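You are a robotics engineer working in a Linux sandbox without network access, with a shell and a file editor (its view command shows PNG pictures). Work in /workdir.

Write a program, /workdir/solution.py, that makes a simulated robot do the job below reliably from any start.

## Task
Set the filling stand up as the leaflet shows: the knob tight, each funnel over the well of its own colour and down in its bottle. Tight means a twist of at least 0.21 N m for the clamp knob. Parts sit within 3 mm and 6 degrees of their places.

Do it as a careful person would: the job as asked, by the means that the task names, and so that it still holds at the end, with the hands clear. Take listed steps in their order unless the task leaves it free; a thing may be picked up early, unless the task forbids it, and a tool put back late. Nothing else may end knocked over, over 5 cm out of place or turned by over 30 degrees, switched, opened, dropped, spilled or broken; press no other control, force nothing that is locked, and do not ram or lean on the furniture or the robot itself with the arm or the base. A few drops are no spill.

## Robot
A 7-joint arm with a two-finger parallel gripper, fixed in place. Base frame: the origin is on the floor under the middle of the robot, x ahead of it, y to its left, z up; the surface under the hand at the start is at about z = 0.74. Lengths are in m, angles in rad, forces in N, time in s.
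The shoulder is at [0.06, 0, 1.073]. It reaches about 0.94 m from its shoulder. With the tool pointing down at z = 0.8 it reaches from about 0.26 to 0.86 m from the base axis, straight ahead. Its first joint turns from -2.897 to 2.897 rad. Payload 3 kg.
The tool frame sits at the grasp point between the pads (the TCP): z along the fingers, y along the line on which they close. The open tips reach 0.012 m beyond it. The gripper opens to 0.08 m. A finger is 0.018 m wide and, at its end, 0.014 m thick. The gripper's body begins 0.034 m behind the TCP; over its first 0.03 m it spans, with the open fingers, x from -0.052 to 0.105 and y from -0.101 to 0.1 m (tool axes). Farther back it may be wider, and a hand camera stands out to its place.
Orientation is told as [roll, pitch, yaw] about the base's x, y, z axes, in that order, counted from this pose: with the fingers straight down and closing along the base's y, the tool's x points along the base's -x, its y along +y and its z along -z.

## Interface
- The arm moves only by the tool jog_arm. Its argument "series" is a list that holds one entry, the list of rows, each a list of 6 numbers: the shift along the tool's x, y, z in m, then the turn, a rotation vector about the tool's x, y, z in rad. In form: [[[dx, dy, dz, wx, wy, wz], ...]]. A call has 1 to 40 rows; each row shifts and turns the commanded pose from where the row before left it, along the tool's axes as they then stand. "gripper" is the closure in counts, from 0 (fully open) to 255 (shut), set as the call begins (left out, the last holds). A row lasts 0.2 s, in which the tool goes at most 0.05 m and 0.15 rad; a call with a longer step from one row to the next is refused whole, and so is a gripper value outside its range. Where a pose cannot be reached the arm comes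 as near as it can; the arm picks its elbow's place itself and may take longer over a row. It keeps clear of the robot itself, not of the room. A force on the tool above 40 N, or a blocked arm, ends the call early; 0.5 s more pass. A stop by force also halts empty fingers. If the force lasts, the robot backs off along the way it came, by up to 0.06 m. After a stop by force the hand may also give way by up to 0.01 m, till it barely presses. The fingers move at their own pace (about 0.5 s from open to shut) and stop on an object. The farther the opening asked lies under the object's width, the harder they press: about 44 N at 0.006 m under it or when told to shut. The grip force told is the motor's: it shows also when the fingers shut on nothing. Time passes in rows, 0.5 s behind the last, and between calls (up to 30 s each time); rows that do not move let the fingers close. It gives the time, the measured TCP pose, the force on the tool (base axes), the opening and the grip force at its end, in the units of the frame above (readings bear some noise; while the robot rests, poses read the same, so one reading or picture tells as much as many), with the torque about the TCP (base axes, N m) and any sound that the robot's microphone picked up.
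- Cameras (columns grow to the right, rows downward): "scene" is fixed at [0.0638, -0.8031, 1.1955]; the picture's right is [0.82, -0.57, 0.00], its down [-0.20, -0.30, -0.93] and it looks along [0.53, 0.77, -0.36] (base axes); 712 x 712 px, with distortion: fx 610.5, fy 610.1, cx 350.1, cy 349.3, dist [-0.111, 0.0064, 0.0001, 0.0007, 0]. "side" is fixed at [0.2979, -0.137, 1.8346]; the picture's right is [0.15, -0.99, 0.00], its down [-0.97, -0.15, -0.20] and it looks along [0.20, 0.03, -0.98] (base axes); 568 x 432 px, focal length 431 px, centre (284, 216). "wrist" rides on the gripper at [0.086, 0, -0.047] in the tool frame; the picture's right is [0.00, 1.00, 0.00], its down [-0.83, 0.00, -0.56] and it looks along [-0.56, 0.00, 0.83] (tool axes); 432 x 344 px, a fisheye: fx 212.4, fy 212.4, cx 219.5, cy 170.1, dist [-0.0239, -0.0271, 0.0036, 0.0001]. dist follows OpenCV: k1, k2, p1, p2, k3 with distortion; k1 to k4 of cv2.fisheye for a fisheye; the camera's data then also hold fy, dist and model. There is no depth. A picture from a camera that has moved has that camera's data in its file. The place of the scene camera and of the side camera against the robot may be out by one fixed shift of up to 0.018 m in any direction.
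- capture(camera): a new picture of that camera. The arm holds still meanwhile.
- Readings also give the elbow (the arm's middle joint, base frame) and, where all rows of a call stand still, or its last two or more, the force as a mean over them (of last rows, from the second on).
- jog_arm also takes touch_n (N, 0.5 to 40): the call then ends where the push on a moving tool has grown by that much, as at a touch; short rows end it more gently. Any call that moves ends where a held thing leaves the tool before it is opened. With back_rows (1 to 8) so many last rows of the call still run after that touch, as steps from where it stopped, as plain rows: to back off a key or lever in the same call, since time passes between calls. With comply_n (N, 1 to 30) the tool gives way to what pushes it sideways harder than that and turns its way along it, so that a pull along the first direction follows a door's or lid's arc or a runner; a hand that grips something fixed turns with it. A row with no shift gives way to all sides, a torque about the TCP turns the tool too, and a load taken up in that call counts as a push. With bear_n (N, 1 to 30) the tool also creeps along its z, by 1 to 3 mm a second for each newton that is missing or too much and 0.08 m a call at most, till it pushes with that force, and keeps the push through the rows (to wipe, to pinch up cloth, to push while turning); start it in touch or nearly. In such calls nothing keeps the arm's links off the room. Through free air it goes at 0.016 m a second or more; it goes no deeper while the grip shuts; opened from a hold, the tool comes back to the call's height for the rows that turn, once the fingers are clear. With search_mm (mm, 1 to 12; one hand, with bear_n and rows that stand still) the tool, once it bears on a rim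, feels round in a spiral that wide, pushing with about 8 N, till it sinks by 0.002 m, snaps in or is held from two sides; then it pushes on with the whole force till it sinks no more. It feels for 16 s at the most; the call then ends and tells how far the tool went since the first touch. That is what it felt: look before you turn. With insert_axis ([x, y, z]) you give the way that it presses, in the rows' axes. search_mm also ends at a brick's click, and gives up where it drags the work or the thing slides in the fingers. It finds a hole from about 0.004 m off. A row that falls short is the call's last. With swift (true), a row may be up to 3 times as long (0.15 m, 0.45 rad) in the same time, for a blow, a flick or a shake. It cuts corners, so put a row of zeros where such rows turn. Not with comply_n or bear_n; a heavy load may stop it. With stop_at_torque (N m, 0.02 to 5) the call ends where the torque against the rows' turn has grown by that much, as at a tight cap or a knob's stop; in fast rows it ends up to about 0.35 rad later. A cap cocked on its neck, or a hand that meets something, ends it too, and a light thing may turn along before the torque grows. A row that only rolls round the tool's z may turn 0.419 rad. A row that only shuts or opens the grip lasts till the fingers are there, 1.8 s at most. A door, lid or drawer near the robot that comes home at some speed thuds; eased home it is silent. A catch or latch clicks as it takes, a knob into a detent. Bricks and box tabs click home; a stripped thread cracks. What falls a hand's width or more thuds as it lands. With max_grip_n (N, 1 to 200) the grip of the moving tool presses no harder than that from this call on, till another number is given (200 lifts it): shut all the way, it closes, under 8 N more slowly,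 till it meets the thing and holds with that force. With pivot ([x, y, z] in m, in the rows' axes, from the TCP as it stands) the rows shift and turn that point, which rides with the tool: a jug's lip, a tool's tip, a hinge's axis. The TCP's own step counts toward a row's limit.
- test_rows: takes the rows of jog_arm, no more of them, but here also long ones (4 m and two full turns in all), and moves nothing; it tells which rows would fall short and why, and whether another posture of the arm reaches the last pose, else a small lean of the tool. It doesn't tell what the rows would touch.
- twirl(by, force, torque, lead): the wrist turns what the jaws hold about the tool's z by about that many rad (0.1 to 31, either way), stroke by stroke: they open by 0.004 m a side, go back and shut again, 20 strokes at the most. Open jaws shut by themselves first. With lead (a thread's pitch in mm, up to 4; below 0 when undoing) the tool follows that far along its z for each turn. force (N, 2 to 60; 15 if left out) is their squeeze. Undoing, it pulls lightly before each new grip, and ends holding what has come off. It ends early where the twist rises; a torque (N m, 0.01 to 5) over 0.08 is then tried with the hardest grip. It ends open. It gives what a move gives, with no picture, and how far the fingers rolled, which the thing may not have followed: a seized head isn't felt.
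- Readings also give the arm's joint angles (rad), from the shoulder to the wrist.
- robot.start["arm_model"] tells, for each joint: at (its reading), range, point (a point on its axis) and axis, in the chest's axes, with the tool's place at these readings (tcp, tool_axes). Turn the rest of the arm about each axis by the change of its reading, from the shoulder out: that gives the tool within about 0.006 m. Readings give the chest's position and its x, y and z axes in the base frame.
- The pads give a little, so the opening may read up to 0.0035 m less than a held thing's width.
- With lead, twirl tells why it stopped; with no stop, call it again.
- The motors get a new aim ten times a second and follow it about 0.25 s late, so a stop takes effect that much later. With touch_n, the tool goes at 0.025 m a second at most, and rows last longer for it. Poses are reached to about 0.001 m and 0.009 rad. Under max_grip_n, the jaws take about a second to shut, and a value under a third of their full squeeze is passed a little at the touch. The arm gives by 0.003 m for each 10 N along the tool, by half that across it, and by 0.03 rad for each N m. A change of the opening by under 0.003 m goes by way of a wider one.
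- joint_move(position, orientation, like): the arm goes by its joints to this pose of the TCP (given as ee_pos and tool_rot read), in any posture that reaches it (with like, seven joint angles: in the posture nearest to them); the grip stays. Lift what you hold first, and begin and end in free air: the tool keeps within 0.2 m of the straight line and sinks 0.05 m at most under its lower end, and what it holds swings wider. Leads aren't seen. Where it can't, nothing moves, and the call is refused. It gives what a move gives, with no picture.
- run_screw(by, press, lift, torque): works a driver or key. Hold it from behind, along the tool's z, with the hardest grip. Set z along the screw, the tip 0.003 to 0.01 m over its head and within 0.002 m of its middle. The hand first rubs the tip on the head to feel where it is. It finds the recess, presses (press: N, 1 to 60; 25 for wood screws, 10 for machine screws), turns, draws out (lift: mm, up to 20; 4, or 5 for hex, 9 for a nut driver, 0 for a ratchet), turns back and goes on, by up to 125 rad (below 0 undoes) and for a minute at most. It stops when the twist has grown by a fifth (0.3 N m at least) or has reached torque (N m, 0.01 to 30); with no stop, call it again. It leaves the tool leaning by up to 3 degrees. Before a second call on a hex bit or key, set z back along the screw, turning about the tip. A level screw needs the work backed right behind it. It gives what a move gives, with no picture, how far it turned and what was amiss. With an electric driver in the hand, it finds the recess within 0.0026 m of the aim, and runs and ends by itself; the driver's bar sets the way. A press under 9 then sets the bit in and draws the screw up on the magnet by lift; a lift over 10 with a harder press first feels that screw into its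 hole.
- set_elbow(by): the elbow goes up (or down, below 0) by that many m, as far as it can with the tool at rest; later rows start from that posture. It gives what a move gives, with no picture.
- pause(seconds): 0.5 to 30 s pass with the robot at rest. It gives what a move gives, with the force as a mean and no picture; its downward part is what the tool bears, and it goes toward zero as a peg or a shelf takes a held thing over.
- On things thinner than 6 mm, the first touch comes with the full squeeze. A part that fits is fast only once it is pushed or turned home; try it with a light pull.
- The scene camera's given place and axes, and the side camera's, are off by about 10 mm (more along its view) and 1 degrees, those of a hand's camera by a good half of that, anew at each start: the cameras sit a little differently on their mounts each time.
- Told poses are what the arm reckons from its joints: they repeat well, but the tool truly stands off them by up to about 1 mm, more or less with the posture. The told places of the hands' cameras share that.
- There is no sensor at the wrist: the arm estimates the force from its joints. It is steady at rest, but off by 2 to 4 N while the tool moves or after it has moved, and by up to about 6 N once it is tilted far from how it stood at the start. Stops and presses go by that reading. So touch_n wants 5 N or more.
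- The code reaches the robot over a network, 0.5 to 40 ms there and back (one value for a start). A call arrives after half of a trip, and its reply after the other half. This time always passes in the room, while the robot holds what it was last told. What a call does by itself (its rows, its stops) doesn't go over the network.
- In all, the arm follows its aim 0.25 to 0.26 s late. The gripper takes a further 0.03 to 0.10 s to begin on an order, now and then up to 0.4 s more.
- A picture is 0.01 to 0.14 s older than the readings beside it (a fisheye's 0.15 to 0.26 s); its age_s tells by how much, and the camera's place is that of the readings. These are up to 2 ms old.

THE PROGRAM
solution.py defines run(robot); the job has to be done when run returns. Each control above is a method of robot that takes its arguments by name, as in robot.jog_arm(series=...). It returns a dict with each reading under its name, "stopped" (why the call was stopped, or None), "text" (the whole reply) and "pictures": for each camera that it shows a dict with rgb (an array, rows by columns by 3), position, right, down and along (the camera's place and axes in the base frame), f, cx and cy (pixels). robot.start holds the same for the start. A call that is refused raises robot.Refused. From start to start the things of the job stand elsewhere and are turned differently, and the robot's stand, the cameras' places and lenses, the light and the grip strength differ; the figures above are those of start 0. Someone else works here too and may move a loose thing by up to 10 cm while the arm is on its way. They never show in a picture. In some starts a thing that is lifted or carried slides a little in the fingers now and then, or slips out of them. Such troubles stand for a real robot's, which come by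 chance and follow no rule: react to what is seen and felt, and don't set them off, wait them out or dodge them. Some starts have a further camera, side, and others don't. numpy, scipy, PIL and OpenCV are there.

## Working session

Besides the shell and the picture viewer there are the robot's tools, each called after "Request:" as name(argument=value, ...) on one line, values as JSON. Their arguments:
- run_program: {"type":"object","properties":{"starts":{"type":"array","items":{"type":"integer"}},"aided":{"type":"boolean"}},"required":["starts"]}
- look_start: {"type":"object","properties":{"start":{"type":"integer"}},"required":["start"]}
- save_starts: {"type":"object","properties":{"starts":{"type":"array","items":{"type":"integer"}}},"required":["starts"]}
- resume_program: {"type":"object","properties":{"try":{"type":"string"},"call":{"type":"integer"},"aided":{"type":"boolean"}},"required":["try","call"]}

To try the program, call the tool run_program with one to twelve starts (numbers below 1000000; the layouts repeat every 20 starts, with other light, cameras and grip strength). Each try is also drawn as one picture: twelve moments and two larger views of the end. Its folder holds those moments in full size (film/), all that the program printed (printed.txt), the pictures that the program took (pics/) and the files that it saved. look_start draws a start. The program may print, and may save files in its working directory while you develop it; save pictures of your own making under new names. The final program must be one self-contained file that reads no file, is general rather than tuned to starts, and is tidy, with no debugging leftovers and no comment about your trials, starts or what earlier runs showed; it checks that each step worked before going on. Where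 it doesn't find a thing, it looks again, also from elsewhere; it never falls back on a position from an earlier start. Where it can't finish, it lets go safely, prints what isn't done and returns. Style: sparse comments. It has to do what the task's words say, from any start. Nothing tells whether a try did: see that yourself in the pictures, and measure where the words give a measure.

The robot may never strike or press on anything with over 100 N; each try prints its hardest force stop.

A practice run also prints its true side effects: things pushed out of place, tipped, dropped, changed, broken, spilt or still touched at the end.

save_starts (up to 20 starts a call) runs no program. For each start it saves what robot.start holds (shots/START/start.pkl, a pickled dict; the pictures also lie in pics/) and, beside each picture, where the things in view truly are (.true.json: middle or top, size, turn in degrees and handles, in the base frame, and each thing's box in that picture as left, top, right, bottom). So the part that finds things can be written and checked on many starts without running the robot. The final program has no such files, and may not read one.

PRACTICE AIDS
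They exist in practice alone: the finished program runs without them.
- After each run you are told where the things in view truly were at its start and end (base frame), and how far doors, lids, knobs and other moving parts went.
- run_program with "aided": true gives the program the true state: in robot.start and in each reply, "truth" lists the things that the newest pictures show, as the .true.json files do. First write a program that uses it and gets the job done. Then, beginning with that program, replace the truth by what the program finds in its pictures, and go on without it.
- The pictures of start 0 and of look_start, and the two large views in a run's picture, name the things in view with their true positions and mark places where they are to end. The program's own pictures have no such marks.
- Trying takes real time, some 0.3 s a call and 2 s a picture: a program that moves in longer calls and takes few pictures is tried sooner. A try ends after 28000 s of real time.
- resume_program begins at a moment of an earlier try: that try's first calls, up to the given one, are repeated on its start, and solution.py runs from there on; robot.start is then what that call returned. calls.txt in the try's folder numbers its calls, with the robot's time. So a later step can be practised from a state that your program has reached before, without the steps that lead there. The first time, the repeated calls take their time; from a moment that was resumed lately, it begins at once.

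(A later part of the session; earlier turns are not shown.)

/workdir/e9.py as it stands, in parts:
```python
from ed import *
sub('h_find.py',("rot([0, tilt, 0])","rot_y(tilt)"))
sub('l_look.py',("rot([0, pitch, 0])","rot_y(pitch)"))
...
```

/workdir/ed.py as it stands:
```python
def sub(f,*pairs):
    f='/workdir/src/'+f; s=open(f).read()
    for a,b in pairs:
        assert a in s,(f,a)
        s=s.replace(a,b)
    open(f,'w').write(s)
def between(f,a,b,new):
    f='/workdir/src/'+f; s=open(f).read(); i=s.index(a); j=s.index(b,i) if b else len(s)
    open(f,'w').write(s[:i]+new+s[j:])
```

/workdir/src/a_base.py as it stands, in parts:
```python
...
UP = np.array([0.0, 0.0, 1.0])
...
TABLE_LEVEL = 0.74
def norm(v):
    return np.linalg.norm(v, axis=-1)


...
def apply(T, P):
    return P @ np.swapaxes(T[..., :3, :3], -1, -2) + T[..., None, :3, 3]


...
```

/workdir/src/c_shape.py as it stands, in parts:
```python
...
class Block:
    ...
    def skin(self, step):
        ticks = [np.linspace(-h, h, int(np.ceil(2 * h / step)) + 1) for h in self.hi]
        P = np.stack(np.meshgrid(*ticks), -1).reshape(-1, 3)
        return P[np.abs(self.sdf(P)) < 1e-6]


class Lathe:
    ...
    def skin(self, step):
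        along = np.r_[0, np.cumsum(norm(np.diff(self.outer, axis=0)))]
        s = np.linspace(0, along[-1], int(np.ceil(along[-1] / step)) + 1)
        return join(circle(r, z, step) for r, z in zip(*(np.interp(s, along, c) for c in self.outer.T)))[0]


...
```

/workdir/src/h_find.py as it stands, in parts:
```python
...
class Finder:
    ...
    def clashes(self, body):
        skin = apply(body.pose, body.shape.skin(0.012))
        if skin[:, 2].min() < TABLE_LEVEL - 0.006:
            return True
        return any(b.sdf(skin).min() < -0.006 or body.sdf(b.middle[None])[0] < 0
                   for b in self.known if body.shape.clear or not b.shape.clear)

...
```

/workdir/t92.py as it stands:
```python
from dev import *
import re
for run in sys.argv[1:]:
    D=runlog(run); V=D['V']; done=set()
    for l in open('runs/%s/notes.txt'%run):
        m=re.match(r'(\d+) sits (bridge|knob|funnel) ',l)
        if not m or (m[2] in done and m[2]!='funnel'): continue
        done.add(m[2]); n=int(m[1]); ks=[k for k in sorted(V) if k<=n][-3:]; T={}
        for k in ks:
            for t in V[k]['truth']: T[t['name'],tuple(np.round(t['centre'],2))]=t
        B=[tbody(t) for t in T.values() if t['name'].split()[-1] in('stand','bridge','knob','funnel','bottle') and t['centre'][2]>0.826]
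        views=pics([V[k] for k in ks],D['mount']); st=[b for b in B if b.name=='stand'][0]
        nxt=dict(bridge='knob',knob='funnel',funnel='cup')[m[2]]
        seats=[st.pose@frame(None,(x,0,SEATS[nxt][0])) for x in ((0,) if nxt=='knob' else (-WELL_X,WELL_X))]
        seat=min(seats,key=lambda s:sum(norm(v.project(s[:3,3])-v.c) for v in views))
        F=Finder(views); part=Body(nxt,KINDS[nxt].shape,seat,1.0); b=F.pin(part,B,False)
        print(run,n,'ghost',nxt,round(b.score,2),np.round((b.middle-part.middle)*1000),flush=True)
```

```bash
cd /workdir && cat src/l_look.py && cat src/m_job.py && cat t91.py
```

```text
WANTED = {"stand": 1, "tube board": 1, "bridge": 1, "ring board": 1, "funnel": 2, "cup": 2, "knob": 1, "bottle": 2}
# Survey views: bearing from the workplace, reach, height, pitch and yaw of the hand.
SWEEPS = ([(a, 0.48, 1.10, 0.25, 0) for a in (-0.76, -0.38, 0, 0.38, 0.76)] +
          [(a, 0.69, 1.07, 0.2, 0) for a in (0.7, 0.35, 0, -0.35, -0.7)] +
          [(a, 0.66, 1.08, 0, 1.7) for a in (-0.6, -0.05)] + [(a, 0.66, 1.08, 0, -1.7) for a in (0.6, 0.05)],
          [(a, 0.73, 1.07, 0.15, 1.1) for a in (-1, -0.55, -0.1, 0.35)] +
          [(a, 0.73, 1.07, 0.15, -1.1) for a in (1, 0.55, 0.1, -0.35)] +
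          [(a, 0.5, 1.07, 0.1, -2.2) for a in (-0.8, -0.25, 0.25, 0.8)])


def merged(base, riders):
    """The body together with the opaque ones of the riders."""
    pieces = list(base.shape.parts)
    for body in riders:
        for piece in map(copy.copy, () if body.shape.clear else body.shape.parts):
            piece.pose = inv(base.pose) @ body.pose @ piece.pose
            pieces.append(piece)
    return Body(base.name, Shape(*pieces), base.pose)


def on_table(body):
    return body.at(shifted(body.pose, UP * (TABLE_LEVEL - body.pose[2, 3])))


def slid(part, canvases, proof):
    """The held part's pose in the tool's frame, if each picture favours another than the supposed one by `proof`."""
    part, y = Body(part.name, HELD_BOTTLE if part.shape.clear else part.shape, part.pose), np.array([0, 1.0, 0])
    ways = np.vstack([freedom((0.001, 0.0002, 0.001)), 0.012 * np.r_[np.cross(y, part.middle), y]])
    kept = search(part, canvases, 0.4 * ways, tries=80, rounds=2)
    fits = [fit(part, canvases, wide * ways, tries=300, rounds=5) for wide in (1.5, 5)]
    if max(b.score for b in fits) < KINDS[part.name].sure + 0.1:
        swung = [part.at(frame(rot(a * y)) @ part.pose) for a in (-0.8, -0.6, -0.4, -0.2, 0.2, 0.4, 0.6, 0.8)]
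        fits += [fit(b, canvases, 5 * ways, tries=300, rounds=5) for b in swung]
    body = max(fits, key=lambda b: b.score - (5 if part.shape.clear else 15) * min(norm(b.middle - part.middle), 0.016))
    gain = min(support(body, [v]) - support(kept, [v]) for v in canvases)
    note("held", part.name, support(kept, canvases), body.score, gain, (body.middle - part.middle) * 1000, gap(body.pose, part.pose))
    proven = gain > proof + 0.03 * part.shape.clear and body.score > KINDS[part.name].sure
    return centred(part, body.pose) if proven else None


class Lookout:
    """Knows where things are, and moves the camera to keep that knowledge fresh."""

    def __init__(self, robot):
        self.arm, self.scene, self.planner, self.stand = Arm(robot), None, None, None
        self.held, self.grip, self.felt, self.fitted = None, None, None, []
        scene = View(robot.start["pictures"]["scene"])
        aim = scene.on_level(scene.c, TABLE_LEVEL + 0.11) - self.arm.kin.shoulder
        self.bearing = np.arctan2(aim[1], aim[0])

    def load(self):
        hand = hand_balls(self.arm.opening)
        return hand if self.held is None else np.vstack([hand, part_balls(self.held.shape, self.grip)])

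    def travel(self, q):
        route = self.planner.route(self.arm.q, q, self.load(), [self.held])
        if route is None:
            raise Mishap("no free way")
        for posture in route:
            self.arm.swing(posture)

    def look(self):
        view = self.arm.look()
        if self.held is not None:
            self.held.pose = self.arm.pose @ self.grip
            view.hand = merged(view.hand, [self.held])
        return view

    def others(self, body, distance=np.inf):
        return [b for b in self.scene.near(body, distance) if b is not self.held]

    def sweep(self, stations):
        views, planner = [], self.planner or Planner(self.arm.kin, None)
        for bearing, reach, height, pitch, yaw in stations:
            turn = rot_z(self.bearing + bearing)
            tool = frame(turn @ rot_y(pitch) @ rot_z(yaw) @ TOOL_DOWN,
                         self.arm.kin.shoulder * [1, 1, 0] + turn @ [reach, 0, height])
            q, ok = planner.postures(tool[None])
            if ok[0] and (self.planner is None or self.planner.gap(q, self.load())[0] > 0.02):
                (self.arm.swing if self.planner is None else self.travel)(q[0])
                views.append(self.look())
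        return views

    def survey(self):
        self.arm.slide(shifted(self.arm.pose, UP * max(0.01, 1.1 - self.arm.pose[2, 3])), gripper=0)
        views = []
        for stations in SWEEPS:
            views += self.sweep(stations)
            if self.scene is None:
                self.furnish(views)
            if self.stand is None and self.scene is not None and self.gather(views, ["stand"]):
                self.stand = self.scene.named("stand")[0]
                self.tune([(on_table(self.stand), views)])
            if self.stand is not None and self.gather(views, WANTED):
                break
        if self.stand is None:
            raise Mishap("the stand wasn't found")
        note("survey", *self.scene.bodies[2:])
        before, close = on_table(self.stand), self.locate_stand()
        self.tune([(before, views), (on_table(self.stand), close)])

    def furnish(self, views):
        """Calibrates the camera, and sets the scene up with the leaflet and the table."""
        self.arm.mount, cloud = calibrate(views)
        for v in views:
            v.remount(self.arm.mount)
        leaflet = find_leaflet(cloud)
        if leaflet is not None:
            leaflet = fit(leaflet, views, freedom((0.015, 0.002, 0), (0, 0, 0.005), leaflet.pose[:3, :3]))
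            table = find_table(Finder(views, [leaflet]).canvases, leaflet)
            self.scene = Scene(table, self.arm.kin.shoulder)
            self.scene.bodies += [leaflet, Body("prop", PROP, leaflet.pose)]
            self.planner = Planner(self.arm.kin, self.scene)

    def tune(self, sightings):
        self.arm.mount = trim(self.arm.mount, sightings)
        self.stand.pose = sightings[-1][0].pose
        note("mount", self.arm.mount[:3, 3] * 1000, self.stand)

    def gather(self, views, names):
        """Adds the things of these kinds that the scene still lacks; true if then none is missing."""
        finder = Finder(views, self.others(self.scene.table), self.scene.table)
        for name in names:
            lacking = WANTED[name] - len(self.scene.named(name))
            if lacking:
                self.scene.bodies += finder.find(name, spread_over(self.scene.table, 0.094, 0.1), lacking)
        return all(len(self.scene.named(name)) == WANTED[name] for name in names)

    def inspect(self, body, distance, count):
        camera = self.arm.told_camera @ self.arm.mount
        views = []
        for q in self.planner.outlooks(body, distance, count, camera, self.arm.q, self.load()):
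            self.travel(q)
            views.append(self.look())
        return views

    def move(self, body, pose):
        for rider in self.fitted if body is self.stand else ():
            rider.pose = pose @ np.linalg.solve(body.pose, rider.pose)
        body.pose = pose

    def around(self, body, distance):
        centres = spread_over(self.scene.table, 0.094, 0.08)
        return centres[norm(centres[:, :2] - body.middle[:2]) < distance]

    def find_again(self, body, views, distance):
        """Finds a thing that is no longer at its place, within that distance of it."""
        known = [b for b in self.others(body) if body is not self.stand or b not in self.fitted]
        finder, centres = Finder(views, known, self.scene.table), self.around(body, distance)
        found = [b for b in finder.find(body.name, centres, 1 + bool(body.tint)) if b.tint * body.tint >= 0]
        note("find again", body.name, distance, *found)
        if found:
            self.move(body, found[0].pose)
        return bool(found)

    def hunt(self, body):
        """Yields each time that the thing may be where the scene has it, searching ever wider in between."""
        below = body.at(frame(None, np.r_[body.middle[:2], TABLE_LEVEL] - body.shape.middle * [1, 1, 0]))
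        close, views = [], []
        if body.score:
            yield
            close = self.inspect(below, 0.33, 4)
            if self.find_again(body, close, 0.22):
                yield
        for stations in SWEEPS:
            views += self.sweep(stations)
            if self.find_again(body, views, np.inf):
                yield
        if body.shape.clear and close:
            leaflet = self.scene.named("leaflet")[0]
            finder = Finder(close, [b for b in self.others(body) if b is not leaflet], self.scene.table)
            for guess in finder.askew(self.around(below, 0.22), leaflet):
                body.pose = guess.pose
                yield

    def recheck(self, target, views):
        """Follows up the things around the target that these views should show, but don't."""
        for body in self.others(target, 0.2):
            if body.name not in KINDS or body in self.fitted:
                continue
            if body is self.stand and self.fit_stand(views, 0.002) > KINDS["stand"].least:
                continue
            near, others = facing(views, body.middle, 3), self.others(body, 0.15)
            if near and shown(body, near, others) > 0.6:
                score = refine(body, near, leeway(body, 0.002, 0.02), others, (2.5, 1.5, 1.0)).score
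                note("recheck", body.name, score) if score < KINDS[body.name].least else None
                if score < 0.55 * KINDS[body.name].least:
                    self.find_again(body, views, 0.18)

    def confirm(self, part, views):
        """Fits the part in close views; false if it isn't there."""
        best = Finder(views, table=self.scene.table).pin(part, self.others(part, 0.12), part is self.felt)
        note("confirm", best, gap(best.pose, part.pose))
        share = 0.4 if part is self.felt else 0.65 if part.shape.clear else 1
        bar = KINDS[part.name].sure * (share if norm(best.middle - part.middle) < 0.008 else 1)
        if best.score < bar or best.tint * part.tint < 0:
            return False
        part.pose, part.score = best.pose, best.score
        return True

    def locate(self, part):
        """Pins the part down in close views, and gives those."""
        for _ in self.hunt(part):
            views = self.inspect(part, 0.19 + 0.3 * part.shape.reach, 3)
            if views:
                self.recheck(part, views)
                if self.confirm(part, views):
                    return views
        raise Lost(f"the {part.name} wasn't found")

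    def fit_stand(self, views, shift):
        """Fits the stand in the views and gives its score there, or NaN if it is all but hidden."""
        others = [b for b in self.others(self.stand, 0.1) if b not in self.fitted]
        body = merged(self.stand, self.fitted)
        if shown(body, views, others) < 0.2:
            return np.nan
        body = fit(body, views, freedom((shift, shift, 0.0003), (0, 0, 6 * shift)), others, tries=160, rounds=3)
        note("stand", body, gap(body.pose, self.stand.pose))
        if body.score > KINDS["stand"].least:
            self.move(self.stand, body.pose)
        return body.score

    def locate_stand(self):
        for _ in self.hunt(self.stand):
            views = self.inspect(self.stand, 0.28, 3)
            if self.fit_stand(views, 0.003) > KINDS["stand"].least:
                return views
        raise Lost("the stand wasn't found")

    def look_over(self):
        """Sees that the stand is still at its place, and that no bottle has been knocked out of its well."""
        views, count = [v.fresh() for v in self.locate_stand()], len(self.fitted)
        for bottle in [b for b in self.fitted if b.shape.clear]:
            others = self.others(bottle, 0.12)
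            score = refine(bottle, views, leeway(bottle, 0.001, 0), others, (1.5, 1.0, 0.8)).score
            note("over", bottle, score, shown(bottle, views, others))
            if score < 0.11 and shown(bottle, views, others) > 0.25:
                self.fitted.remove(bottle)
                self.felt = bottle
        if len(self.fitted) < count:
            raise Setback("a bottle no longer shows in its well")

    def in_hand(self, view):
        """The picture in the tool's frame, without the edges of the things behind the held part."""
        canvas = view.fresh(self.arm.hand())
        for body in self.others(self.held, 0.25):
            canvas.wipe(body, [self.held])
        canvas.pose = self.arm.told_camera @ self.arm.mount
        canvas.eye, canvas.hand = canvas.pose[:3, 3], canvas.hand.at(np.eye(4))
        return canvas

    def fit_held(self, view, proof):
        """Follows a part that has slid or swung between the pads, if a second picture bears that out."""
        arm, canvases = self.arm, [self.in_hand(view)]
        if slid(self.held.at(self.grip), canvases, proof) is None:
            return
        tool = arm.pose
        arm.slide(shifted(tool, 0.025 * UP), touch_n=9)
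        canvases.append(self.in_hand(self.look()))
        arm.slide(tool, touch_n=9)
        grip = slid(self.held.at(self.grip), canvases, proof)
        if grip is not None:
            # Glass doesn't show how far it has slid along its axis; that is left to touch.
            along = (inv(grip) - inv(self.grip))[2, 3] * self.held.shape.clear
            self.grip = grip @ frame(None, along * UP)
        self.held.pose = arm.pose @ self.grip


# For each part: its foot's height over the stand's once it is set in, and how far above that it can first catch.
SEATS = {"bottle": (PLATE, 0.018), "bridge": (0.187, 0.024), "knob": (0.2047, 0.0065),
         "funnel": (0.143, 0.0545), "cup": (0.2052, 0.021)}
KNOB_HOME, PITCH, TIGHT = 0.197, 1.0, 0.28
GLASS_GRIP, GRIP, HARD_GRIP = 19, 30, 34
CENTRED = 0.0022


class Job(Lookout):
    def __init__(self, robot):
        super().__init__(robot)
        self.stance, self.shied, self.unsettled = None, None, False

    def withdraw(self):
        """Leaves the place of the last pick or release the way that the hand came."""
        if self.stance is not None and self.stance.entered:
            risen, self.stance.entered = self.arm.pose[2, 3] - self.stance.tool[2, 3], False
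            stops = [shifted(self.stance.tool, s) for s in self.stance.way if s[2] > risen]
            if stops and not self.arm.slide(*stops, step=0.005, touch_n=20):
                raise Mishap("the hand caught on something on its way out")

    def approach(self, part, stance, views):
        """Brings the open fingers round the part, correcting by sight on the way."""
        arm, others, (lift, away) = self.arm, self.others(part, 0.12), stance.way
        self.travel(stance.q)
        arm.open(stance.opening)
        self.stance, stance.entered = stance, True
        ways = leeway(part, 0.001, 0.01 * (part.pose[2, 2] < 0.9999 or part.name == "bridge"))
        for shifts in ([lift + 0.25 * (away - lift)], [lift, 0 * lift]):
            views = views[-3:] + [self.look()]
< truncated lines 301-318 >
...f not -0.007 < arm.opening - stance.width < 0.003:
            raise Mishap(f"the fingers missed the {part.name}")
        grip = centred(part, inv(arm.pose) @ part.pose)
        if not arm.slide(shifted(stance.tool, stance.way[0]), step=0.004, touch_n=12):
            raise Mishap(f"the {part.name} didn't come up")
        self.held, self.grip, self.felt = part, grip, None
        self.withdraw()

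    def secure(self):
        """Whether the pads would still have hold of the part after a further small slide."""
        pad = np.stack(np.meshgrid(np.linspace(-0.008, 0.008, 5), [0], np.linspace(-0.008, 0.011, 11)), -1)
        pad = apply(self.arm.pose, pad.reshape(-1, 3) + [0, self.arm.opening / 2, 0])
        return self.held.sdf(pad + 0.008 * UP).min() < 0.001

    def hover(self, goal):
        """Carries the part to above the goal, and sees how it then sits in the fingers."""
        stances = self.planner.placing(self.held, goal, inv(self.grip), self.stance.width)
        if not stances and np.less(gap(inv(self.grip), self.stance.grasp), (0.005, 0.1)).all():
            stances = self.planner.placing(self.held, goal, self.stance.grasp, self.stance.width)
        if not stances:
            raise Mishap(f"the {self.held.name} can't be placed as it is held")
        self.stance = min(stances, key=lambda s: s.cost + 0.03 * norm(s.q - self.arm.q))
        self.travel(self.stance.q)
        self.stance.entered = True
        return self.look_held()

    def look_held(self, proof=0.05):
        view = self.look()
        self.fit_held(view, proof)
        return view

    def aim(self, pose):
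        """Sets the stance's tool pose so that the part, as it is now held, gets to the pose."""
        now = self.stance.tool @ self.grip
        turn = turn_between(now[:3, 2], pose[:3, 2]) @ now[:3, :3]
        if self.held.name == "bridge":
            turn = max((pose[:3, :3] @ rot_z(a) for a in (0, np.pi)), key=lambda R: np.trace(R.T @ turn))
        self.stance.tool = frame(turn, pose[:3, 3]) @ inv(self.grip)
        return self.stance.tool

    def let_go(self):
        self.stance.tool = self.arm.pose
        self.held.pose, self.held = self.arm.pose @ self.grip, None
        self.arm.open(self.stance.opening)
        self.withdraw()

    def put_down(self, goal):
        self.hover(goal)
        tool = self.aim(self.stance.pose)
        self.arm.slide(shifted(tool, self.stance.way[0]), touch_n=9)
        self.arm.slide(shifted(tool, -0.02 * UP), step=0.0015, touch_n=6)
        note("put down", self.held.at(self.arm.pose @ self.grip), self.arm.state["stopped"])
        self.let_go()

    def goal(self, part, seat):
        return Goal(self.stand.pose @ seat, SEATS[part.name][1] + 0.045, [self.stand, *self.fitted])

    def insert(self, part, seat):
        arm, entry = self.arm, SEATS[part.name][1]
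        self.unsettled = True
        if self.fit_stand([self.hover(self.goal(part, seat))], 0.002) < 0.28:
            self.stance.entered = False
            raise Mishap("the stand seems to have moved")

        def short():
            return arm.pose[2, 3] - self.stance.tool[2, 3]

        for proof, width in ((0.05, 4), (-0.03, 5), (0.02, 8)):
            arm.slide(shifted(self.aim(self.stand.pose @ seat), (entry + 0.014) * UP), step=0.005, touch_n=9)
            self.fit_stand([self.look_held(proof)], 0.001)
            tool = self.aim(self.stand.pose @ seat)
            arm.slide(shifted(tool, (entry + 0.01) * UP), step=0.002, touch_n=9)
            note("over", part.at(arm.pose @ self.grip), (arm.pose[:3, 3] - tool[:3, 3]) * 1000)
            touched = not arm.slide(shifted(tool, -0.012 * UP), step=0.002, touch_n=7)
            note("down", short(), arm.state["wrist_force"], arm.state["stopped"])
            slack = 0.011 if part.name == "bottle" else 0.003
            for _ in range(2):
                if touched and slack < short() < (0.015 if part.name == "funnel" else entry + 0.01):
                    arm.jog([arm.STILL] * 3, bear_n=8, search_mm=width, insert_axis=(-arm.pose[2, :3]).tolist())
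                    note("search", short(), arm.state["stopped"])
            if touched and short() < slack:
                self.let_go()
                self.unsettled, self.felt, part.pose = False, part, self.stand.pose @ seat
                return
        raise Mishap(f"the {part.name} doesn't go in")

    def carry(self, part, seats, views):
        """Takes the part to one of the seats or, where that is out of the hand's range, to a better place."""
        if part.shape.clear and "bridge" not in self.undone():
            raise Lost("a bottle has been knocked out from under the bridge")
        goals = [self.goal(part, seat) for seat in seats]
        cost, stance, goal = self.planner.transfer(part, part.pose, goals)
        if cost > 3:
            cost, stance, goal = min((cost - 1, stance, goal), self.planner.staging(part, goals), key=lambda p: p[0])
        if stance is None:
            raise Lost(f"the {part.name} can't be grasped")
        note("plan", cost, goal.rise, np.degrees(np.arccos(-stance.tool[2, 2].clip(-1, 1))), stance.grasp[:3, 3] * 1000)
        self.pick(part, stance, views)
        gripped = self.grip
        self.look_held()
        if goal not in goals:
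            self.put_down(goal)
        elif gap(gripped, self.grip)[0] < 0.003 or self.secure():
            self.insert(part, seats[goals.index(goal)])
        else:
            raise Mishap(f"the {part.name} has slid to the edge of the pads")

    def recover(self):
        """Gets the hand clear, and empty."""
        part = self.held
        dropped = part is not None and self.arm.opening < 0.005
        if dropped:
            self.held, place = None, (self.arm.pose @ self.grip)[:2, 3]
            over = norm(place - self.stance.pose[:2, 3]) < 0.025
            part.pose = self.stance.pose if over else shifted(resting(part.shape, 0), np.r_[place, TABLE_LEVEL])
        if dropped or self.held is None and self.stance is not None and self.stance.entered:
            self.arm.open(self.stance.opening)
        self.withdraw()
        if self.held is not None:
            for grasp in (inv(self.grip), self.stance.grasp):
                rest = self.planner.rest_for(part, grasp, self.stance.width)
                if rest is not None:
                    self.grip = centred(part, inv(grasp))
                    return self.put_down(rest)
            raise Lost(f"there is no place for the {part.name}")

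    def sits(self, part, seat):
        off = inv(self.stand.pose @ seat) @ part.pose
        lowest = KNOB_HOME - seat[2, 3] if part.name == "knob" else 0
        slack = 0.008 if part.shape.clear else 0.003
        note("sits", part.name, off[:3, 3] * 1000, np.degrees(np.arccos(off[2, 2].clip(-1, 1)))) if norm(off[:3, 3]) < 0.04 else None
        plumb = off[2, 2] > np.cos(0.12 if part.name == "knob" else 0.07)
        return plumb and norm(off[:2, 3]) < 0.004 and lowest - slack - 0.001 < off[2, 3] < slack

    def centre(self, part, seat, views):
        """Eases a part that sits to one side of its seat over, without lifting it; true if it did so."""
        shift = ((self.stand.pose @ seat)[:3, 3] - part.pose[:3, 3]) * [1, 1, 0]
        if norm(shift) < CENTRED:
            return False
        _, stance, _ = self.planner.transfer(part, part.pose, [self.goal(part, seat)], 2)
        note("centre", part, shift * 1000, stance and stance.cost, stance and stance.grasp[:3, 3] * 1000)
        if stance is None:
            return False
        self.approach(part, stance, views)
        self.arm.shut(GLASS_GRIP)
        self.arm.slide(shifted(stance.tool, shift), step=0.0005, touch_n=9)
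        note("eased", (self.arm.pose[:3, 3] - stance.tool[:3, 3]) * 1000, self.arm.state["wrist_force"], self.arm.opening)
        self.arm.open(stance.opening)
        self.withdraw()
        return True

    def install(self, part, seats):
        """Gets the part into one of the seats, and sees that it is there."""
        nudges = 2 if part.name in ("funnel", "cup") else 0
        for _ in range(14):
            try:
                self.recover()
                views = self.locate(part)
                if self.unsettled:
                    self.unsettled = False
                    self.look_over()
                seat = next((s for s in seats if self.sits(part, s)), None)
                if seat is None:
                    self.carry(part, seats, views)
                    continue
                nudges -= 1
                if nudges >= 0 and self.centre(part, seat, views):
                    continue
                if part.name == "knob":
                    self.tighten(part)
                if part.shape.clear:
                    part.pose = shifted(part.pose, UP * ((self.stand.pose @ seat)[2, 3] - part.pose[2, 3]))
                self.fitted.append(part)
                return
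            except Mishap as why:
                print(f"Trying again: {why}")
        raise Lost(f"the {part.name} isn't in place")

    def wind(self):
        """Turns the knob on till the pads ride over its corners, and tells the twist that it bore."""
        arm, idle, twists, narrowest = self.arm, [], [], np.inf
        arm.open(0.05)
        for _ in range(6):
            arm.do("pause", seconds=0.5)
            idle.append(arm.state["torque"][2])
        arm.shut(HARD_GRIP)
        for count in range(30):
            narrowest = min(narrowest, arm.opening)
            arm.jog([[0, 0, 0, 0, 0, 0.06]])
            twists.append(arm.state["torque"][2] - np.mean(idle))
            note("wind", twists[-1], arm.opening, arm.q[6])
            if count >= 3 and (arm.opening >= narrowest + 0.001 or np.mean(twists[-3:]) >= 3 * TIGHT):
                break
        arm.open(0.05)
        return np.convolve(twists, np.ones(3) / 3, "valid").max()

    def tighten(self, knob):
        arm = self.arm
        top = (self.stand.pose[:3, 3] + knob.pose[:3, 3]) / 2 * [1, 1, 0] + UP * (knob.pose[2, 3] + 0.015)
        tools = frame(rot_z(np.radians(np.arange(0, 360, 10))) @ TOOL_DOWN, top)
        q, ok = self.planner.postures(shifted(tools, 0.05 * UP))
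        k = np.argmin(np.where(ok, np.abs(q[:, 6] + 1.4), np.inf))
        self.travel(q[k])
        arm.open(0.05)
        self.stance = Stance(0, knob.pose, tools[k], [0.02 * UP, 0.06 * UP], q[k], 0.031, 0.05)
        self.stance.entered = True
        if not arm.slide(tools[k], step=0.005, touch_n=9):
            raise Mishap("the hand met something on its way to the knob")
        arm.slide(tools[k])
        for _ in range(4):
            stopped = arm.do("twirl", by=31, force=15, torque=0.3, lead=PITCH)
            note("twirl", stopped, arm.state.get("fingers rolled"), arm.pose[2, 3], arm.q[6])
            if stopped:
                break
        home = self.stand.pose[2, 3] + KNOB_HOME
        arm.slide(shifted(tools[k], UP * (home + 0.014 - top[2])))
        twist = self.wind()
        self.withdraw()
        knob.pose = shifted(knob.pose, UP * (home - knob.pose[2, 3]))
        self.locate(knob)
        if twist < TIGHT or knob.pose[2, 3] > home + 0.0025:
            raise Mishap("the knob isn't tight yet")
        print(f"The knob is down and bears a twist of {twist:.2f} N m.")

    def step(self, name):
        seats = [frame(None, (x, 0, SEATS[name][0])) for x in ((-WELL_X, WELL_X) if WANTED[name] == 2 else (0,))]
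        parts = sorted(self.scene.named(name), key=lambda b: round(b.pose[2, 2], 1))
        while len(parts) < len(seats):
            # A part that hasn't been seen yet has no score and no place, and is searched for in its turn.
            colour = (-parts[0].tint if parts else 1) if name == "funnel" else 0
            parts.append(Body(name, KINDS[name].shape, frame(None, -UP), 0.0, colour))
            self.scene.bodies.append(parts[-1])
        waiting = [p for p in parts if p not in self.fitted]
        while waiting:
            part = waiting.pop(0)
            taken = [inv(self.stand.pose) @ p.pose for p in parts if p in self.fitted]
            free = [s for s in seats if all(gap(s, t)[0] > WELL_X for t in taken)]
            try:
                self.install(part, [seats[int(part.tint > 0)]] if name == "funnel" else free)
            except Lost as why:
                if part is not parts[0] or not waiting:
                    raise
                print(f"Taking the other {name} first: {why}")
                waiting.append(part)

    def undone(self):
        return [name for name in SEATS if sum(p.name == name for p in self.fitted) < WANTED[name]]

    def give_up(self):
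        """Puts down what the hand holds, at worst straight below, and takes the hand away."""
        arm = self.arm
            self.recover()
        with contextlib.suppress(Mishap):
            if self.held is not None:
                arm.slide(shifted(arm.pose, UP * (TABLE_LEVEL - arm.pose[2, 3])), step=0.005, touch_n=7)
                arm.open()
            arm.slide(shifted(arm.pose, 0.06 * UP), touch_n=9)

    def run(self):
        for _ in range(3):
            with contextlib.suppress(Mishap):
                self.survey()
                break
        if self.stand is None:
            raise Lost("the stand wasn't found")
        for _ in range(4):
            try:
                for name in self.undone():
                    self.step(name)
                return
            except Setback as why:
                print(f"Going back: {why}")
        raise Lost("the bottles don't stay in their wells")


def run(robot):
    job = Job(robot)
    try:
        job.run()
        print("The stand is set up.")
    except Exception as why:
        print(f"Stopped: {why}. Not done:", ", ".join(job.undone()))
        job.give_up()
from dev import *
ims=[]
for run,n,name in (('040_start332',245,'bridge'),('040_start335',233,'bridge'),('040_start321',736,'funnel')):
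    job=restore(run,n); D=runlog(run); V=D['V']; ks=[k for k in sorted(V) if k<=n+1][-3:]
    part=max([b for b in job.scene.named(name) if b not in job.fitted],key=lambda b:b.middle[2]); views=pics([V[k] for k in ks],job.arm.mount)
    t=time.time(); b=Finder(views,table=job.scene.table).pin(part,job.others(part,0.12),False)
    print(run,'%.1fs'%(time.time()-t),round(b.score,2),b.middle,np.degrees(np.arccos(b.pose[2,2])),[(t['centre'],t['tilt']) for t in V[ks[-1]]['truth'] if name in t['name']])
    ims+=[overlay(v,[b],z=3,crop=300) for v in views]
    part.pose=b.pose; seat=frame(None,(0 if name=='bridge' else WELL_X*np.sign(part.tint),0,SEATS[name][0])); goals=[job.goal(part,seat)]
    c,s,g=job.planner.transfer(part,part.pose,goals); print('  transfer',c,s and (s.grasp[:3,3]*1000,np.degrees(np.arccos(-s.tool[2,2])),s.way))
    if c>3: c,s,g=job.planner.staging(part,goals); print('  staging',c,s and (s.grasp[:3,3]*1000,np.degrees(np.arccos(-s.tool[2,2])),s.way))
grid(ims,3)
```

```bash
cd /workdir && export OMP_NUM_THREADS=1 OPENBLAS_NUM_THREADS=1 && cp -r src bak/src_v15 && grep -n "FUNNEL =\|CUP =" -A4 src/d_models.py && grep -n "def middle" -A3 src/*.py; grep -n "self.middle" src/c_shape.py; cat final.sh mk.sh; nproc; uptime
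```

```text
30:FUNNEL = Shape(Lathe([(4.5, 0, 1), (5.4, 28.5, 0), (18.6, 44.4, 0), (18.6, 54, 0), (28.9, 54, 1), (28.9, 80, 1)],
31-                     [(3, 0, 0), (4, 31, 0), (16.6, 46, 0), (16.6, 53.8, 1), (25.8, 58.7, 1), (25.8, 80, 1)]))
32:CUP = Shape(Lathe([(23, 0, 1), (24.8, 2.5, 0), (24.8, 17.8, 1), (29.2, 17.8, 0), (29.2, 20.3, 1), (27.2, 20.3, 0),
33-                   (27.2, 33.3, 1)],
34-                  [(0, 0, 0), (0, 3, 0), (22, 3, 0), (23.8, 33.3, 1)]))
35-KNOB = Shape(Lathe([(7.3, 0, 1), (7.3, 6, 0), (15.9, 6, 1), (15.9, 18, 1)], [(3.7, 0, 1), (3.7, 18, 1)], step=0.002))
36-RING_BOARD = Shape(Block((0.22, 0.24, BOARD), (0, 0, BOARD / 2), step=0.008),
src/c_shape.py:172:    def middle(self):
src/c_shape.py-173-        return apply(self.pose, self.shape.middle[None])[0]
src/c_shape.py-174-
src/c_shape.py-175-    def at(self, pose, score=None):
134:        self.middle, self.reach = (self.lo + self.hi) / 2, norm(self.hi - self.lo) / 2
#!/bin/sh
cd /workdir; cat src/[a-w]_*.py | grep -v '^ *note(' > solution.py; python3 -c "import ast;ast.parse(open('solution.py').read())"; wc -l solution.py
#!/bin/sh
cd /workdir; cat src/[a-w]_*.py src/y_dev.py > solution.py; python3 -c "import ast;ast.parse(open('solution.py').read())"; wc -l solution.py
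1
 15:14:35 up 20:26,  0 users,  load average: 0.48, 0.71, 0.79
```

```bash
cd /workdir && export OMP_NUM_THREADS=1 OPENBLAS_NUM_THREADS=1 && python3 - <<'E'
from ed import sub
sub('h_find.py',("""        if skin[:, 2].min() < TABLE_LEVEL - 0.006:
            return True
""","""        # A funnel's rim can pass for a cup, but for one that sits deeper in it than a cup goes.
        bowls = [apply(b.pose, 0.055 * UP[None])[0] for b in self.known if (body.name, b.name) == ("cup", "funnel")]
        if skin[:, 2].min() < TABLE_LEVEL - 0.006 or any(norm(body.middle - p) < 0.016 for p in bowls):
            return True
"""))
E
./mk.sh && time python3 t92.py 040_start327 040_start337
```

```text
2271 solution.py
040_start327 255 ghost knob 0.26 [55. 11.  1.]
040_start327 313 ghost funnel 0.0 [ 7. -7.  1.]
040_start327 443 ghost cup 0.33 [1. 2. 6.]
040_start327 616 ghost cup 0.28 [ 2. -4.  4.]
040_start327 640 ghost cup 0.21 [  2. -17.  49.]
040_start337 315 ghost knob 0.28 [-2. 38. 46.]
040_start337 366 ghost funnel 0.0 [  2.   2. -16.]
040_start337 464 ghost cup 0.32 [3. 2. 9.]
040_start337 519 ghost cup 0.31 [-1.  0. -0.]
real	0m43.020s
user	0m41.891s
sys	0m0.232s
```

```bash
cd /workdir && export OMP_NUM_THREADS=1 OPENBLAS_NUM_THREADS=1 && (time python3 t91.py) 2>&1 | tail -15; ./final.sh && python3 lint.py; awk 'length>120' solution.py | wc -l; grep -n "note(\|truth\|open(\"\|pickle" solution.py | head; cp -r src bak/src_v16; cp solution.py bak/final_v16.py
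```

```text
040_start332 7.1s 0.55 [ 0.5923 -0.0563  0.9513] 46.26661527900776 [([0.592, -0.056, 0.951], 46)]
  transfer 0.3888338087214278 (array([ 0., -0.,  5.]), np.float64(31.27043172584268), array([[0.    , 0.008 , 0.02  ],
       [0.0032, 0.0293, 0.097 ]]))
040_start335 8.7s 0.64 [ 0.6556 -0.1067  0.9519] 42.64116687741404 [([0.656, -0.107, 0.952], 43)]
  transfer 0.352415443392869 (array([0., 0., 5.]), np.float64(12.642791161773378), array([[-0.    , -0.008 ,  0.02  ],
       [-0.0005, -0.0168,  0.0995]]))
040_start321 4.7s 0.74 [ 0.6991 -0.0091  0.9472] 5.608322449294376 [([0.705, -0.073, 0.932], 180), ([0.699, -0.01, 0.947], 6), ([0.466, -0.313, 0.78], 0)]
  transfer 0.03319761404559423 (array([-0.,  0., 67.]), np.float64(5.608322449294246), array([[ 0.004 ,  0.    ,  0.02  ],
       [ 0.0001, -0.0007,  0.0999]]))

real	0m24.737s
user	0m24.022s
sys	0m0.288s
2195 solution.py
unused top run
unused arg edges eye
undefined []
blank runs 0 comments 8
0
```

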